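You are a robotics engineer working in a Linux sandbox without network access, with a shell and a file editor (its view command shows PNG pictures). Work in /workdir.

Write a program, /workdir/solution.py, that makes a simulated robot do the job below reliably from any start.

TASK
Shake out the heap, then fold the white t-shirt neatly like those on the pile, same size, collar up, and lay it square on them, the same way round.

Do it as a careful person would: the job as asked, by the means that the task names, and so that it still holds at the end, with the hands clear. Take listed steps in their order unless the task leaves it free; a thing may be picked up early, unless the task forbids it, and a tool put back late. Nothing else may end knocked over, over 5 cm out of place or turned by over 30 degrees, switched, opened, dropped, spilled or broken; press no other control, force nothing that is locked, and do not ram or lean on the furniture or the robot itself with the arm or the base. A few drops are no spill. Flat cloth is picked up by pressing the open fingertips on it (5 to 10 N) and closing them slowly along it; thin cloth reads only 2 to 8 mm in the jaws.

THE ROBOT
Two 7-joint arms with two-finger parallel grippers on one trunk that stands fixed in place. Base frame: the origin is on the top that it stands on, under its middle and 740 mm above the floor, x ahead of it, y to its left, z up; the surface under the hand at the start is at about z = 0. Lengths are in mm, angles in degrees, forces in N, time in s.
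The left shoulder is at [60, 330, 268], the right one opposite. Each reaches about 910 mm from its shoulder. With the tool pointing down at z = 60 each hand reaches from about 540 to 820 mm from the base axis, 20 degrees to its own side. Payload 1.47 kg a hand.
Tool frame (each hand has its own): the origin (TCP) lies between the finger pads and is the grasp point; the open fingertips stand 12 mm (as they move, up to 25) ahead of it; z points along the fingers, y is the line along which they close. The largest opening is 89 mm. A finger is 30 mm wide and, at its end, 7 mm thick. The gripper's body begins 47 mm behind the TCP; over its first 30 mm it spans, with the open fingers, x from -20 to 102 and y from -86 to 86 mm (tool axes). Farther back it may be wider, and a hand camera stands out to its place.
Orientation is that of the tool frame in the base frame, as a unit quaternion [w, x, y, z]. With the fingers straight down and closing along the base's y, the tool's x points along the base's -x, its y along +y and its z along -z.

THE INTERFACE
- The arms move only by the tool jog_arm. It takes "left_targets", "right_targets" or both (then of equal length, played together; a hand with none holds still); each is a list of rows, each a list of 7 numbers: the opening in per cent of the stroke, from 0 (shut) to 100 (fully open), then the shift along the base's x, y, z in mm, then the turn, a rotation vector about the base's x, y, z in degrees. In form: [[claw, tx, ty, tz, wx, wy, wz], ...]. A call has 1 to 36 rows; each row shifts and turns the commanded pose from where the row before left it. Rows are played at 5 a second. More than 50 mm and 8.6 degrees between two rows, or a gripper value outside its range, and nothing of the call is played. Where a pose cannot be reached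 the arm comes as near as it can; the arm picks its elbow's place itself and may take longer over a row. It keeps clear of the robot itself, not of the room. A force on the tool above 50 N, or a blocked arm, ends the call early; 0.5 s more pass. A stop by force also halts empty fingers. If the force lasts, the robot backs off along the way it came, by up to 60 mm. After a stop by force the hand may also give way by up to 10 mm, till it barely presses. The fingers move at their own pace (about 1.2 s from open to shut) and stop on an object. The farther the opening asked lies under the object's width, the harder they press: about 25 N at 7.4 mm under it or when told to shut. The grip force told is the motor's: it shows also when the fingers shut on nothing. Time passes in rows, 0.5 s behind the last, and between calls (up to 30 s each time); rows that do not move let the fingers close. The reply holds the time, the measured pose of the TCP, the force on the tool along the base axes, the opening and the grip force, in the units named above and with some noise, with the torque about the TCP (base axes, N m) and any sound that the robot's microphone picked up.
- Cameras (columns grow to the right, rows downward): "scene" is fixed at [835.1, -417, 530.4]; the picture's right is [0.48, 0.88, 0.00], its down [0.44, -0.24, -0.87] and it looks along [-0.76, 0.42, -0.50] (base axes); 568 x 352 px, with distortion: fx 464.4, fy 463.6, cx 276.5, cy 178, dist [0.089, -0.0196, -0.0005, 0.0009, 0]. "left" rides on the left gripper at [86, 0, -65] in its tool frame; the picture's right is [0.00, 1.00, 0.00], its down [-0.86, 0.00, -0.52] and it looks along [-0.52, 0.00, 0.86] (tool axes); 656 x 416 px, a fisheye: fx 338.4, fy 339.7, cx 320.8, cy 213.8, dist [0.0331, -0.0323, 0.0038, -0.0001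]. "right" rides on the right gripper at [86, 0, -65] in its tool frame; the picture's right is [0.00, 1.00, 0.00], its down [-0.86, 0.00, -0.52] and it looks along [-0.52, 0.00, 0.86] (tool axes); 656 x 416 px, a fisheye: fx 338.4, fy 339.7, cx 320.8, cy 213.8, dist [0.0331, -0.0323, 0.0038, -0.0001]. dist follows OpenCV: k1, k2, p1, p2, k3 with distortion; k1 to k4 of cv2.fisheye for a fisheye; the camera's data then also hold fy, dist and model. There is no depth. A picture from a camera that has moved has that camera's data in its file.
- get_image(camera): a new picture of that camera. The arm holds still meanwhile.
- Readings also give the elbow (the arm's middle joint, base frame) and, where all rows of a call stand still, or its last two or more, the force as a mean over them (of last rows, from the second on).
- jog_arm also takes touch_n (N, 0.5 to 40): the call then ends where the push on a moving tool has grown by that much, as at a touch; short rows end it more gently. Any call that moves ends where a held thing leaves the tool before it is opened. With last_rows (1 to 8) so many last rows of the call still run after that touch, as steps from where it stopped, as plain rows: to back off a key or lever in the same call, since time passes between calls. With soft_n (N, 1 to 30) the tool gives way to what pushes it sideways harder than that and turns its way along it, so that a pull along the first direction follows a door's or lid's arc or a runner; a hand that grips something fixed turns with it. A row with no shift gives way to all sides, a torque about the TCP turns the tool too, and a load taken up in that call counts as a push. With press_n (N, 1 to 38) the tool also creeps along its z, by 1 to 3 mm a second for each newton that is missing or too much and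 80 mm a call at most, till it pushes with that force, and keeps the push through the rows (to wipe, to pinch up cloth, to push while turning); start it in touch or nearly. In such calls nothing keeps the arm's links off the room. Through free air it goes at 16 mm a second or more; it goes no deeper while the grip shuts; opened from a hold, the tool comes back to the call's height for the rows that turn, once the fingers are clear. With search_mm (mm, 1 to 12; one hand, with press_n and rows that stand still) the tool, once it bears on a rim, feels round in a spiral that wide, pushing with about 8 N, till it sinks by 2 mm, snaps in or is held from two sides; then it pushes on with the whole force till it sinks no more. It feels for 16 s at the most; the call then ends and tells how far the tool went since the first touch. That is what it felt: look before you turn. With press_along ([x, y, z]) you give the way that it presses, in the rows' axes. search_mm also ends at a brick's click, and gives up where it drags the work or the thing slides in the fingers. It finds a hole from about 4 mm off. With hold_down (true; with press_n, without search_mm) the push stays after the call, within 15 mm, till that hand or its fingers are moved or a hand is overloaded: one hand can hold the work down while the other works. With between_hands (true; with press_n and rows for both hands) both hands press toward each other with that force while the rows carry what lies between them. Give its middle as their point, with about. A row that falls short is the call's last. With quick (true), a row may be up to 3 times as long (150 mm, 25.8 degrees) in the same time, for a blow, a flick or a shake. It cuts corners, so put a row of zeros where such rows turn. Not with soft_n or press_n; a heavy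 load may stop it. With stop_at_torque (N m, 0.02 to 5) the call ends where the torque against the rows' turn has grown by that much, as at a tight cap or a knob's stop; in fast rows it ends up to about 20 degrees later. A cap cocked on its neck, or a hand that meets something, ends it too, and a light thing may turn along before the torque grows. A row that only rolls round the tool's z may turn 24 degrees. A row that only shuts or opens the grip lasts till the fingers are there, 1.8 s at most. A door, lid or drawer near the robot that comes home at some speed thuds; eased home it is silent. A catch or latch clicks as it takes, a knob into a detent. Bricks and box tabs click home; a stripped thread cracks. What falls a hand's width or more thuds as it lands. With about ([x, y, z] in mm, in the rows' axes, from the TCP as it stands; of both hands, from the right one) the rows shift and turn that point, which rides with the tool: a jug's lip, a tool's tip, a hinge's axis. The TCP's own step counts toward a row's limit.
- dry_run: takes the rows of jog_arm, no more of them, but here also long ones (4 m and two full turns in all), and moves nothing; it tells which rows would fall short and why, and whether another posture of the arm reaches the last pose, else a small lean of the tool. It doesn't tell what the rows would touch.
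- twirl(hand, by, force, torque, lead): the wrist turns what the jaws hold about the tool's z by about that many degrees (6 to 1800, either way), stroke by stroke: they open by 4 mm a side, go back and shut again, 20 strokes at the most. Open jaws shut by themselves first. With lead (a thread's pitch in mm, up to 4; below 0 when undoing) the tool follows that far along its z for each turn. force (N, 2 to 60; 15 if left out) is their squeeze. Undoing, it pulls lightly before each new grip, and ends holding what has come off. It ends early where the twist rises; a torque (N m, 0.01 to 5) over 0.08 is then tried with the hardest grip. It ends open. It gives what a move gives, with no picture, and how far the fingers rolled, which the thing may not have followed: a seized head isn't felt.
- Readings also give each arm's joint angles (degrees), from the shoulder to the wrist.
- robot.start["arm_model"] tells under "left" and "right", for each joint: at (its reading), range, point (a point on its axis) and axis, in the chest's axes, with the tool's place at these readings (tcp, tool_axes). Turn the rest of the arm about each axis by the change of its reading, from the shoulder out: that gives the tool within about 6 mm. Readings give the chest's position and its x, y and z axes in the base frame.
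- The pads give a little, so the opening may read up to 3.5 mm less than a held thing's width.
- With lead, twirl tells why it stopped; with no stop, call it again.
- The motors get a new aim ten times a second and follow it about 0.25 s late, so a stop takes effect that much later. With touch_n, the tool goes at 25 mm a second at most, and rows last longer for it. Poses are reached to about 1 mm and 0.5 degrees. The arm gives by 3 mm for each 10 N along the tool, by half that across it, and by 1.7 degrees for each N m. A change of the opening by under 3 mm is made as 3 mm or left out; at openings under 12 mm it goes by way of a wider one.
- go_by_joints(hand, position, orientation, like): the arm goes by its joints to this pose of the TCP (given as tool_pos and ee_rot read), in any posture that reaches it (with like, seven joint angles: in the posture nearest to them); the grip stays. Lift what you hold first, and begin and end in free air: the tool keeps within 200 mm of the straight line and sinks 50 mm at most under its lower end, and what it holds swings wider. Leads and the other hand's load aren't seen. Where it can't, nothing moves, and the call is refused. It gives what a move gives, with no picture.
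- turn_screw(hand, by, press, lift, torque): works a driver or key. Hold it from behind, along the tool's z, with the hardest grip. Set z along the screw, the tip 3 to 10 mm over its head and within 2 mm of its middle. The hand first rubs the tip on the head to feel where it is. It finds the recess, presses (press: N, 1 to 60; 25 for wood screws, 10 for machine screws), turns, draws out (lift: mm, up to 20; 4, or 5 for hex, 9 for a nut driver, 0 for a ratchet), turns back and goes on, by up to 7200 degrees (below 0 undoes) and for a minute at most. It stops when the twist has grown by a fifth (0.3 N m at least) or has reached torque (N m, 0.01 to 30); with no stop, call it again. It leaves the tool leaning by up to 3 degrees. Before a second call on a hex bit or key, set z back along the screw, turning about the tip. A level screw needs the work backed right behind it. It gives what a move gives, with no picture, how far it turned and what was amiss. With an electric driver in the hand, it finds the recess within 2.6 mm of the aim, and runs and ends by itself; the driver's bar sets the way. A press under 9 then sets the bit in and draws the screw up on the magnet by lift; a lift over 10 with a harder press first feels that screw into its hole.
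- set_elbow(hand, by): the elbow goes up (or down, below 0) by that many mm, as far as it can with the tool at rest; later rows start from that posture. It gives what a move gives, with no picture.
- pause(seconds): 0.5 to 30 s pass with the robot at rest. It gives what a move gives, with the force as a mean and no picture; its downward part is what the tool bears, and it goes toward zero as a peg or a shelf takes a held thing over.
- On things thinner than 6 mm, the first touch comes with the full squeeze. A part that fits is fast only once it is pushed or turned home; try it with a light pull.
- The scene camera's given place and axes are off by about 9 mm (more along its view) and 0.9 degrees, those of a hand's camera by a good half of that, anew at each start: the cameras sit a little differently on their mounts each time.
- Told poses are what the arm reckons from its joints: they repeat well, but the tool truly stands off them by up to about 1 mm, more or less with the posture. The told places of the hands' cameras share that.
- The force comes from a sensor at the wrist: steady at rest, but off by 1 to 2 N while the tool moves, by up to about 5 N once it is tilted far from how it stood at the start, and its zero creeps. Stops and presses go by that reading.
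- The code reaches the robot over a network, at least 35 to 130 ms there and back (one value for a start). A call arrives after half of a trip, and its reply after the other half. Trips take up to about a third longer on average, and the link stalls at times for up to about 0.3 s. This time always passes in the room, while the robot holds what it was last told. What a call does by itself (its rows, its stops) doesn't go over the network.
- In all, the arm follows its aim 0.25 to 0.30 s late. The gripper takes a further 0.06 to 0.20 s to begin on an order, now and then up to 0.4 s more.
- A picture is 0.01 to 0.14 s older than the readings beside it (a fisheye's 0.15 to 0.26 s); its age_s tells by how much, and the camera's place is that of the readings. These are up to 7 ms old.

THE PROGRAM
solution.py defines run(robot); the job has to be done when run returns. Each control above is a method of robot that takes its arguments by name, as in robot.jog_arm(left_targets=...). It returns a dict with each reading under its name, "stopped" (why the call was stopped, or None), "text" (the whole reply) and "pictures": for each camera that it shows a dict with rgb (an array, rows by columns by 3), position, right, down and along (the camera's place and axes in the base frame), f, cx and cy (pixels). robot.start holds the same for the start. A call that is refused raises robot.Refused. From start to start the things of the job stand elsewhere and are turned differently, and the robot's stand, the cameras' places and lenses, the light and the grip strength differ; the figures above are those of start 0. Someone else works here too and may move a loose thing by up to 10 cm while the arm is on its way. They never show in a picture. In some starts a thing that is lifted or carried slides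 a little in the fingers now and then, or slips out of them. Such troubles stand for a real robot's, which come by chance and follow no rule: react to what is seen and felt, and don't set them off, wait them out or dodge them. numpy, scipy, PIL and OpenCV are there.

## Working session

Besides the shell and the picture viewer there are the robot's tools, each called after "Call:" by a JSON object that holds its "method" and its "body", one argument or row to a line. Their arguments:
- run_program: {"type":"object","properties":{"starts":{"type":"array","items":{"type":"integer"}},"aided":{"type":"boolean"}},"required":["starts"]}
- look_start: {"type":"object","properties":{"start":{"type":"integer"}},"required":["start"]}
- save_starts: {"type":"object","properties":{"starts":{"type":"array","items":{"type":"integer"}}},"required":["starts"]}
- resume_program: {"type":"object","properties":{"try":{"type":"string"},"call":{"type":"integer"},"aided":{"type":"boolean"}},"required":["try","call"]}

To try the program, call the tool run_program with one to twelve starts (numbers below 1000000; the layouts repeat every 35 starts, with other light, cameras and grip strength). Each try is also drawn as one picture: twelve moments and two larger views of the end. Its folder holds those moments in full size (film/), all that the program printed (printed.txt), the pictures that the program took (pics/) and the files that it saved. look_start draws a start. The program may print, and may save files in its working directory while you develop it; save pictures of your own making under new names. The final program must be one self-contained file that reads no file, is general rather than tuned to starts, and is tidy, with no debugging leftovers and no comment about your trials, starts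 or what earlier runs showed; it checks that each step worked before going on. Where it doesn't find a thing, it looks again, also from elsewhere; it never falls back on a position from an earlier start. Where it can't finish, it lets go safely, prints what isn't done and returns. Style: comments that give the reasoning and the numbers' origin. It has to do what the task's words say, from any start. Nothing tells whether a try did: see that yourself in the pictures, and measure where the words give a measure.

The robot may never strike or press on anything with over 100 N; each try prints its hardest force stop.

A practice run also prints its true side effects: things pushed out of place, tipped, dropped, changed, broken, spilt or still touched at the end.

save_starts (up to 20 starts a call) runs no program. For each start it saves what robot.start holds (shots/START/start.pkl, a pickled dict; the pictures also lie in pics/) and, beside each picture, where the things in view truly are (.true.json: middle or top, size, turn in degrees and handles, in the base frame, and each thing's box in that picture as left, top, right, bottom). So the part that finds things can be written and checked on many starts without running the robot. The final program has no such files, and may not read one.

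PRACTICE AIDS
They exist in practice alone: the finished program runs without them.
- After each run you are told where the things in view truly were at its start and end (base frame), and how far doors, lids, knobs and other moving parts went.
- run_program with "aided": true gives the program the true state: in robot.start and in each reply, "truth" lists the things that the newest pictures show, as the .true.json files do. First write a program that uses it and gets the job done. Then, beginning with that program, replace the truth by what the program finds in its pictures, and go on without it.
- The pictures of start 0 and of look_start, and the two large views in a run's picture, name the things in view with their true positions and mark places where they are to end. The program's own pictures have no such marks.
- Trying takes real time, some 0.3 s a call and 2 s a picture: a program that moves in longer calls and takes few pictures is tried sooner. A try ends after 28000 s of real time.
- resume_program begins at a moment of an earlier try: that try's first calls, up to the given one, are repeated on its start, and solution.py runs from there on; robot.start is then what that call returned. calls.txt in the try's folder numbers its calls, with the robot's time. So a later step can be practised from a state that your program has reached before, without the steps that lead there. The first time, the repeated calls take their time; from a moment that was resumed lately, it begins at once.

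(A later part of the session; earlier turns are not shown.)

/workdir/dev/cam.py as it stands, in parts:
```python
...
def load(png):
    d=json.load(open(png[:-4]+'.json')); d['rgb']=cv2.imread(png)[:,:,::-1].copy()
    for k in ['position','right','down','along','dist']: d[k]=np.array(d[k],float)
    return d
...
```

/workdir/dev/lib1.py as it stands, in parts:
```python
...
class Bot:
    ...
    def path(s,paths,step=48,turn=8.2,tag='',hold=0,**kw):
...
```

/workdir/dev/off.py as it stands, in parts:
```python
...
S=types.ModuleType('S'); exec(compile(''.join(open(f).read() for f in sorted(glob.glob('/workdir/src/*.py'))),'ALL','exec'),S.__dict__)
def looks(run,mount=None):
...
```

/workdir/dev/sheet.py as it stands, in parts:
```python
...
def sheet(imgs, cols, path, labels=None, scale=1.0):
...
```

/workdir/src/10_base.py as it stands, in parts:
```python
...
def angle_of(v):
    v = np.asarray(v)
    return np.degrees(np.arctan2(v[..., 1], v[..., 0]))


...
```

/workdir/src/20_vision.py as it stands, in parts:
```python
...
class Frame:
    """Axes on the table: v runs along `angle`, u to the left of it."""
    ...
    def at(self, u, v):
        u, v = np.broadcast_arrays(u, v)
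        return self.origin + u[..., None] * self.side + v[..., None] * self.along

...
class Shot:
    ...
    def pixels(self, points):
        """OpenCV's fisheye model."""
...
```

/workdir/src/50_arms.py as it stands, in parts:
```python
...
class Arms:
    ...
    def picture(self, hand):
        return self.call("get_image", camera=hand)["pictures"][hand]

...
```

```bash
cd /workdir && export OMP_NUM_THREADS=1 OPENBLAS_NUM_THREADS=1; cat dev/flaps.py; for r in runs/017_*; do echo "== $r $(grep -o 't=[0-9]*' $r/log.txt | tail -1)"; grep -E "^(variant|flap|one flap|strip|packet|DONE|TROUBLE|STOP)" $r/log.txt | cut -c1-170; done; python3 - <<'E'
import glob,pickle,numpy as np
for r in sorted(glob.glob('runs/01[0157]_*')):
    try: L=pickle.load(open(r+'/looks.pkl','rb'))
    except: continue
    for k in ('grey','black'):
        c=np.array([l['truth'][k]['centre'][:2] for l in L if k in l['truth']])
        if len(c) and np.abs(c-c[0]).max()>4: 
            i=np.flatnonzero(np.abs(np.diff(c,axis=0)).max(1)>3); print(r,k,[(int(j),len(c),(c[j+1]-c[j]).round().tolist()) for j in i])
E
```

```text
# flat shirt, after flap 1, after flap 2, in the frame of the flat shirt
import sys,re; sys.path.insert(0,'/workdir/dev')
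from off import *
from fin import marks
def view(shot,F,z,k=0.6):
    u=np.arange(250,-250,-1/k); v=np.arange(510,-30,-1/k); P=F.at(u[None],v[:,None]); at=shot.pixels(np.concatenate([P,np.full(P.shape[:2]+(1,),z)],-1)).astype(np.float32)
    im=cv2.remap(shot.picture['rgb'],at,None,cv2.INTER_CUBIC)[:,:,::-1].astype(float)
    return np.clip(im*225/np.percentile(im,98),0,255).astype(np.uint8).copy(),lambda p:np.round((np.array([250,510])-np.stack(F.of(p),-1))*k).astype(np.int32)
rows=[[],[],[]]
for s in sys.argv[2].split(','):
    run=f'runs/{sys.argv[1]}_start{s}'; L=looks(run); log=open(run+'/log.txt').read().split('\n')
    i=[k for k,x in enumerate(log) if x.startswith('flap ')][int(sys.argv[3]) if len(sys.argv)>3 else 0]; n=int([x for x in log[:i] if ' pic ' in x][-1].split()[0]); k=[l['n'] for l in L].index(n)
    print(s,[x for x in log[i:] if x.startswith(('flap','one flap','strip'))][:4])
    W=L[k]['truth']['white']; o=np.array(W['own_corners'])[:,:2]; F=S.Frame(o[:2].mean(0),S.angle_of(W['neck'][:2]-o[:2].mean(0)))
    for r,l in zip(rows,L[k:k+3]):
        im,to=view(l['shot'],F,8); marks(im,to,l)
        for u in (-105,0,105): cv2.polylines(im,[to(F.at(u,np.array([-30,510])))],False,(0,0,255),1)
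        cv2.putText(im,s,(2,14),0,.5,(0,255,255),1); r.append(im)
sheet(sum(rows,[]),len(rows[0]),'out/a.png')
== runs/017_start0 t=201
variant 2
TROUBLE Trouble('a move ended early (out of reach)')
TROUBLE Trouble('no clear way for the arms')
TROUBLE Trouble('no clear way for the arms')
== runs/017_start1 t=220
variant 0
TROUBLE Trouble('a move ended early (stopped (left hand): the arm was blocked (arm near the other arm); the commanded pose is now the measured one)')
== runs/017_start10 t=362
variant 0
flap 1 [198,335,164,33] [118,122]
one flap [280,283] wanted [277,281]
flap -1 [183,346,133,28] [82,77]
strip [201,202,208,210,217,219] wanted [203,206,210,213,215,216] out 8.2 len 481.59
packet [320,130] 109.6 213.0 226.0 out [2,2,1,14]
DONE
== runs/017_start11 t=322
variant 0
flap 1 [194,335,169,40] [131,117]
one flap [284,286] wanted [277,281]
flap -1 [184,370,136,21] [83,74]
strip [206,221,223,227,231,229] wanted [203,206,210,213,215,216] out 3.73 len 485.24
packet [352,-114] 255.25 226.0 228.0 out [5,2,3,11]
DONE
== runs/017_start2 t=624
variant 0
flap 1 [210,383,161,21] [112,123]
one flap [278,288] wanted [278,282]
flap -1 [169,368,133,23] [80,80]
strip [196,208,206,202,205,208] wanted [205,208,212,215,217,218] out 3.15 len 488.97
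packet [341,126] 114.6 216.0 225.0 out [2,1,1,19]
DONE
== runs/017_start22 t=157
variant 0
TROUBLE Trouble('no clear way for the arms')
TROUBLE Trouble('no clear way for the arms')
TROUBLE Trouble('no clear way for the arms')
== runs/017_start30 t=206
variant 2
flap 1 [229,380,167,14] [113,114]
TROUBLE Trouble('the arms cannot make a fold where the shirt lies')
== runs/017_start33 t=190
variant 2
TROUBLE Trouble('no clear way for the arms')
TROUBLE Trouble('no clear way for the arms')
TROUBLE Trouble('no clear way for the arms')
== runs/017_start4 t=535
variant 0
flap 1 [213,385,167,22] [118,118]
one flap [275,282] wanted [278,282]
flap -1 [163,335,133,20] [83,80]
strip [199,209,214,219,235,229] wanted [204,207,211,214,216,217] out 4.99 len 486.46
packet [305,-95] 259.53 232.0 223.0 out [5,4,3,22]
DONE
== runs/017_start5 t=638
variant 2
TROUBLE Missed('a pinch took no cloth')
flap 1 [214,385,168,21] [116,119]
one flap [278,286] wanted [278,282]
flap -1 [188,373,140,21] [78,75]
strip [194,208,219,225,233,235] wanted [204,207,211,214,216,217] out 2.29 len 487.57
packet [320,-100] 259.5 233.0 228.0 out [6,4,2,8]
DONE
== runs/017_start6 t=21
variant 1
STOP Trouble('the arms cannot get into place for a look')
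== runs/017_start7 t=356
variant 2
TROUBLE Trouble('no clear way for the arms')
runs/011_start6 grey [(8, 11, [-14.0, -1.0])]
runs/011_start6 black [(8, 11, [-5.0, 0.0])]
```

```bash
cd /workdir && export OMP_NUM_THREADS=1 OPENBLAS_NUM_THREADS=1; python3 dev/fin.py 022 025 026 027 032 033 034
```

```text
022:11 size 220x220 edges(L,R,collar,fold) [-14, 20, -22, -2] max [-12, 26, -15, 11] turn 3 fill 0.87 neck [-13, -122] top 86.0
025:11 size 232x234 edges(L,R,collar,fold) [5, 12, -5, -4] max [10, 18, 6, -3] turn -1 fill 0.89 neck [10, 123] top 90.0
026:11 size 320x320 edges(L,R,collar,fold) [52, 52, 38, 38] max [52, 52, 38, 38] turn 0 fill 0.57 neck [-118, 13] top 80.0
027:11 size 233x241 edges(L,R,collar,fold) [10, 8, -1, -2] max [36, 32, 31, 23] turn -37 fill 0.86 neck [-71, -101] top 72.0
032:11 size 237x229 edges(L,R,collar,fold) [8, 14, -6, -9] max [18, 28, 9, -5] turn -6 fill 0.84 neck [21, 122] top 80.0
033:11 size 238x234 edges(L,R,collar,fold) [0, 22, -5, -5] max [4, 34, 8, -1] turn -3 fill 0.86 neck [2, 123] top 82.0
034:11 size 235x233 edges(L,R,collar,fold) [-8, 28, -7, -4] max [-4, 40, 4, 1] turn -3 fill 0.86 neck [-7, 122] top 82.0
```

View /workdir/out/a.png

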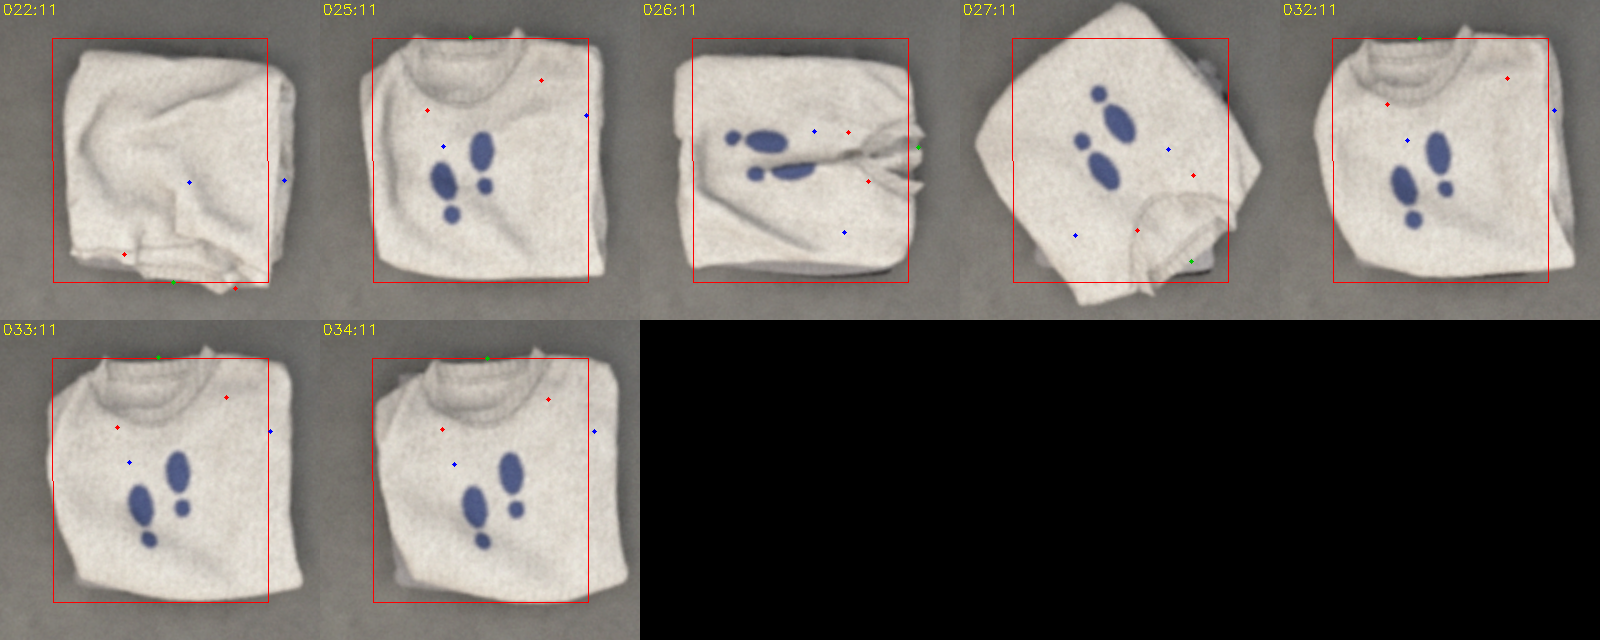

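```bash
cd /workdir && ls runs/034_start11; for k in 032 033 034; do grep -h "^OPEN\|^TILT\|OPEN=" runs/${k}_start11/*.py 2>/dev/null; tail -9 runs/${k}_start11/log.txt | cut -c1-200; done; cat dev/e22.py dev/e23.py | head -40; cat dev/t7.py; grep -n "REFUSED" runs/017_start*/log.txt | cut -c1-260 | head -8
```

```text
calls.txt
film
film.png
log.txt
looks.pkl
pics
printed.txt
solution.py
TILT=0;OPEN=70;INNER=42;SHIFT=0;VOFF=0;GATH=8
11 [232] t=330 carry L[419,329,331,262,-6,-40] w31.5 F[-1,1,0] e0 R[416,-510,87,184,0,0] w5.1 F[0,1,0] e3 
12 t=330 pic scene own [355,-483,51] [318,-367,50] [346,-319,47] [389,-462,51] neck [288,-452,43] top 95.0
13 [245] t=332 _run_code L[419,329,331,262,-6,-40] w31.5 F[-1,1,0] e0 R[416,-510,87,184,0,0] w26.4 F[0,0,0] e2 
14 [261] t=334 _run_code L[419,329,331,262,-6,-40] w31.5 F[-1,1,0] e0 R[420,-560,177,184,0,0] w26.4 F[0,0,0] e14 
15 [263] t=337 go_by_joints<travel L[380,330,520,180,5,0] w31.5 F[0,0,0] e2 R[420,-559,176,184,0,0] w26.4 F[0,0,0] e14 
16 [265] t=339 go_by_joints<travel L[380,330,520,180,5,0] w31.5 F[0,0,0] e2 R[378,-420,480,180,25,0] w26.4 F[0,0,0] e2 
17 [267] t=341 hold_eye<view L[380,330,520,180,5,0] w31.5 F[0,0,0] e2 R[379,-420,480,180,25,0] w88.8 F[0,0,0] e2 
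18 t=341 pic right own [355,-485,53] [318,-367,48] [346,-318,49] [389,-462,52] neck [286,-459,41] top 80.0
19 t=341 pic scene own [355,-485,53] [318,-367,48] [346,-318,49] [389,-462,52] neck [286,-459,41] top 80.0
TILT=20;OPEN=70;INNER=42;SHIFT=0;VOFF=0;GATH=8
11 [64] t=326 carry L[419,329,331,262,-6,-40] w31.5 F[-1,0,0] e0 R[415,-514,86,184,-1,20] w6.3 F[0,1,0] e24 
12 t=326 pic scene own [357,-474,50] [319,-368,52] [348,-322,46] [392,-461,53] neck [284,-439,42] top 94.0
13 [72] t=328 _run_code L[419,329,331,262,-6,-40] w31.5 F[-1,0,0] e0 R[415,-512,86,185,-1,20] w26.4 F[0,0,0] e25 
14 [83] t=330 _run_code L[420,329,331,262,-6,-40] w31.5 F[-1,0,0] e0 R[419,-563,176,185,-1,20] w26.4 F[0,0,0] e17 
15 [84] t=332 go_by_joints<travel L[380,330,520,180,5,0] w31.5 F[0,0,0] e3 R[419,-562,176,185,-1,20] w26.4 F[0,0,0] e17 
16 [85] t=334 go_by_joints<travel L[380,330,521,180,5,0] w31.5 F[0,0,0] e3 R[377,-419,480,180,25,0] w26.4 F[0,0,0] e2 
17 [86] t=336 hold_eye<view L[380,330,521,180,5,0] w31.5 F[-1,0,0] e3 R[378,-419,480,180,25,0] w88.8 F[0,0,0] e2 
18 t=336 pic right own [357,-474,50] [318,-368,51] [348,-322,47] [391,-459,53] neck [284,-440,42] top 82.0
19 t=336 pic scene own [357,-474,50] [318,-368,51] [348,-322,47] [391,-459,53] neck [284,-440,42] top 82.0
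TILT=20;OPEN=55;INNER=32;SHIFT=1;VOFF=0;GATH=8
11 [69] t=327 carry L[420,329,330,262,-6,-40] w31.5 F[-1,0,0] e1 R[414,-502,86,185,-2,20] w7.2 F[0,1,0] e21 
12 t=327 pic scene own [358,-470,48] [319,-366,53] [347,-318,44] [392,-456,53] neck [285,-429,43] top 95.0
13 [77] t=328 _run_code L[420,329,330,262,-6,-40] w31.5 F[-1,0,0] e1 R[415,-501,86,185,-2,20] w26.4 F[0,0,0] e21 
14 [87] t=331 _run_code L[420,329,330,262,-6,-40] w31.5 F[-1,0,0] e1 R[418,-551,176,185,-2,20] w26.4 F[0,0,0] e12 
15 [88] t=334 go_by_joints<travel L[381,330,520,180,5,0] w31.5 F[-1,0,0] e3 R[418,-551,176,184,-2,20] w26.4 F[0,0,0] e13 
16 [89] t=335 go_by_joints<travel L[380,330,520,180,5,0] w31.5 F[-1,1,0] e3 R[378,-420,480,180,25,0] w26.4 F[1,-1,0] e1 
17 [90] t=337 hold_eye<view L[380,330,520,180,5,0] w31.5 F[-1,1,0] e3 R[378,-419,480,180,25,0] w88.8 F[0,0,0] e3 
18 t=337 pic right own [358,-469,49] [319,-366,52] [347,-318,43] [392,-454,53] neck [284,-431,42] top 82.0
19 t=337 pic scene own [358,-469,49] [319,-366,52] [347,-318,43] [392,-454,53] neck [284,-431,42] top 82.0
@guarded
def run(robot):
    j,key=resumed(robot,'017:11'); A=j.arms; h='right'
    P=Frame([440,128],73.6); w,l=227,247; pile=j.room.pile.frame
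    a1=pile.angle+90
    if MODE=='side': a0=P.angle+90; L=w/2-INS; yaw=80
    if MODE=='fold': a0=P.angle+180; L=l/2-14; yaw=None
    if MODE=='corner': a0=P.angle+180+np.degrees(np.arctan(w/l)); L=np.hypot(w,l)/2-28; yaw=None; a1=pile.angle+80
    p=P.origin+L*way(a0)
    y=grab(j,h,p,a0,OPEN,[420,330,330,262,-6,-40],yaw=yaw)
    pts,ang=trail(P.origin,a0,pile.origin,a1,L,0.25,0.7,30)
    s=(pts-pile.origin)@way(a1)
    z=np.interp(s,[-260,-140,-40,30,L-30,L],[60,ZT,ZT+10,ZT-10,110,86]); z[0]=45
    st=[{h:np.array([*q,zz,y+a-ang[0],0,0])} for q,zz,a in zip(pts,z,ang)]
    cuts=[0]+[int(np.argmax(s>k))+1 for k in (-150,-50,30)]+[len(st)]
    for a,b in zip(cuts,cuts[1:]):
        j.carry(st[a:b],45); A.picture('scene')
    j.let_go([h],a1); j.look_at_pile(); A.picture('scene')
@guarded
def run(robot):
    j,key=resumed(robot,'017:11'); A=j.arms; h='right'
    P=Frame([440,128],73.6); w,l=227,247; pile=j.room.pile.frame
    plan=stacking_plan(P,w,l,j.room); say(np.array([s[h] for s in plan.stops]))
    j.pinch(plan,70); A.picture('scene')
    for k in range(0,len(plan.stops),2):
        j.carry(plan.stops[k:k+2],45); A.picture('scene')
    j.let_go([h],pile.angle+139); j.look_at_pile()
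# debug a failing route
import sys; sys.argv=sys.argv[:1]+sys.argv[1:]
exec(open('dev/t5.py').read().split("PL={}")[0]); PL={}
old=S.route
def spy(chains,angles,begin,goal,room,refused):
    r=old(chains,angles,begin,goal,room,refused)
    if r is None:
        print('begin',{h:begin[h].round().tolist() for h in S.HANDS},{h:angles[h].round().tolist() for h in S.HANDS},'goal',{h:goal[h].round().tolist() for h in S.HANDS})
        for h in S.HANDS:
            o=S.OTHER[h]
            for p in [goal[h],*S.rests(h,room),S.eased(h,[*begin[h][:2],330,*begin[h][3:]],room)]:
                tr,po=chains[h].sweep(angles[h],chains[h].angles_for(p)); T={h:tr,o:begin[o][None]}; P={h:po,o:chains[o].follow(angles[o],T[o])}
                print('  ',h,p.round().tolist(),why(T,room,P)[:2],'stray',S.norm(tr[:,:3]-np.linspace(tr[0,:3],tr[-1,:3],len(tr))).max().round(),'low',tr[:,2].min().round())
    return r
S.route=spy
s,seed=map(int,sys.argv[1].split(':')); ROOM=room_of(s); trial(s,seed)
runs/017_start0/log.txt:119:REFUSED go_by_joints ['go_by_joints', 'travel'] it found no way there; nothing moved
runs/017_start0/log.txt:122:REFUSED go_by_joints ['go_by_joints', 'travel'] it found no way there; nothing moved
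runs/017_start22/log.txt:86:REFUSED go_by_joints ['go_by_joints', 'travel'] it found no way there; nothing moved
runs/017_start22/log.txt:91:REFUSED go_by_joints ['go_by_joints', 'travel'] it found no way there; nothing moved
runs/017_start22/log.txt:96:REFUSED go_by_joints ['go_by_joints', 'travel'] it found no way there; nothing moved
runs/017_start33/log.txt:107:REFUSED go_by_joints ['go_by_joints', 'travel'] it found no way there; nothing moved
runs/017_start33/log.txt:110:REFUSED go_by_joints ['go_by_joints', 'travel'] it found no way there; nothing moved
runs/017_start33/log.txt:113:REFUSED go_by_joints ['go_by_joints', 'travel'] it found no way there; nothing moved
```

```bash
cd /workdir && export OMP_NUM_THREADS=1 OPENBLAS_NUM_THREADS=1; python3 dev/flaps.py 017 2,4,5,10,11 >/dev/null
```

```text
(no output)
```

View /workdir/out/a.png

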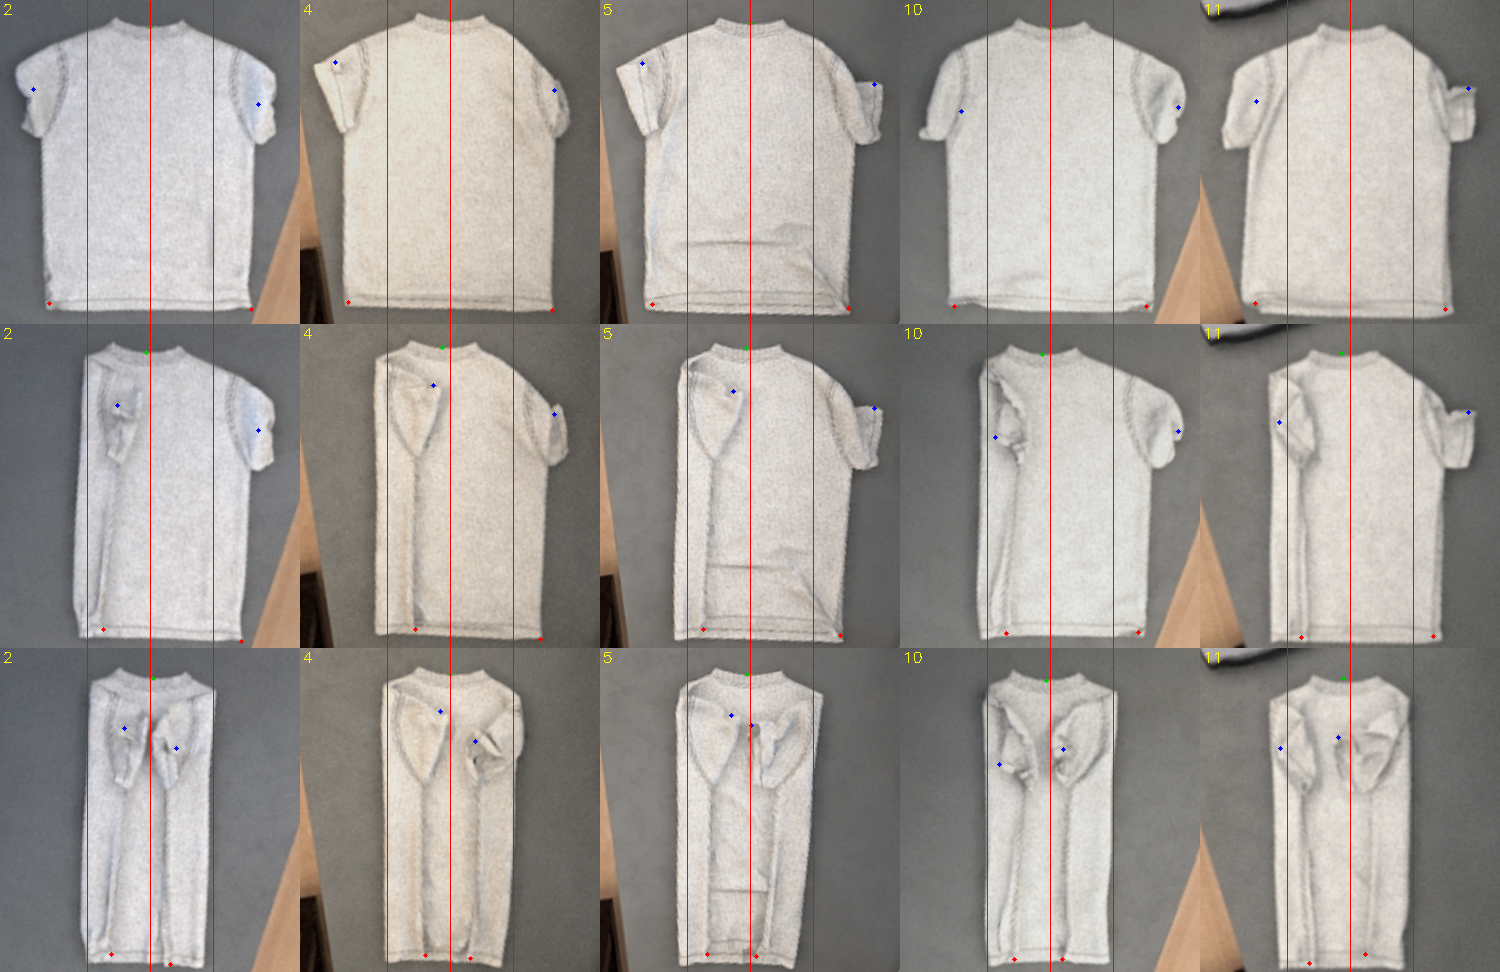

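```bash
cd /workdir && export OMP_NUM_THREADS=1 OPENBLAS_NUM_THREADS=1; cat > dev/flat.py <<'E'
# all looks with a hem: rectified, with the model outline
import sys; sys.path.insert(0,'/workdir/dev')
from off import *
ims=[]
for run in sorted(glob.glob(f'runs/{sys.argv[1]}_*')):
    log=open(run+'/log.txt').read().split('\n'); L={l['n']:l for l in looks(run)}
    for i,x in enumerate(log):
        if 'flat?' not in x: continue
        n=int([y for y in log[:i] if ' pic ' in y][-1].split()[0]); l=L[n]; v=[float(k) for k in x.split()[1:]]
        if v[0]>float(sys.argv[2]) : continue
        o=np.array(l['truth']['white']['own_corners'])[:,:2]; F=S.Frame(o[:2].mean(0),S.angle_of(l['truth']['white']['neck'][:2]-o[:2].mean(0))); k=0.36
        P=F.at(np.arange(260,-260,-1/k)[None],np.arange(530,-30,-1/k)[:,None]); at=l['shot'].pixels(np.concatenate([P,np.full(P.shape[:2]+(1,),6)],-1)).astype(np.float32)
        im=cv2.remap(l['shot'].picture['rgb'],at,None,cv2.INTER_CUBIC)[:,:,::-1].astype(float); im=np.clip(im*225/np.percentile(im,98),0,255).astype(np.uint8).copy()
        cv2.putText(im,f"{run.split('start')[1]}:{n} {v[0]:.0f} {v[1]:.0f} {v[2]:.0f}",(2,12),0,.45,(0,255,255),1); ims.append(im)
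sheet(ims,8,'out/a.png')
E
python3 dev/flat.py 017 45
```

```text
(no output)
```

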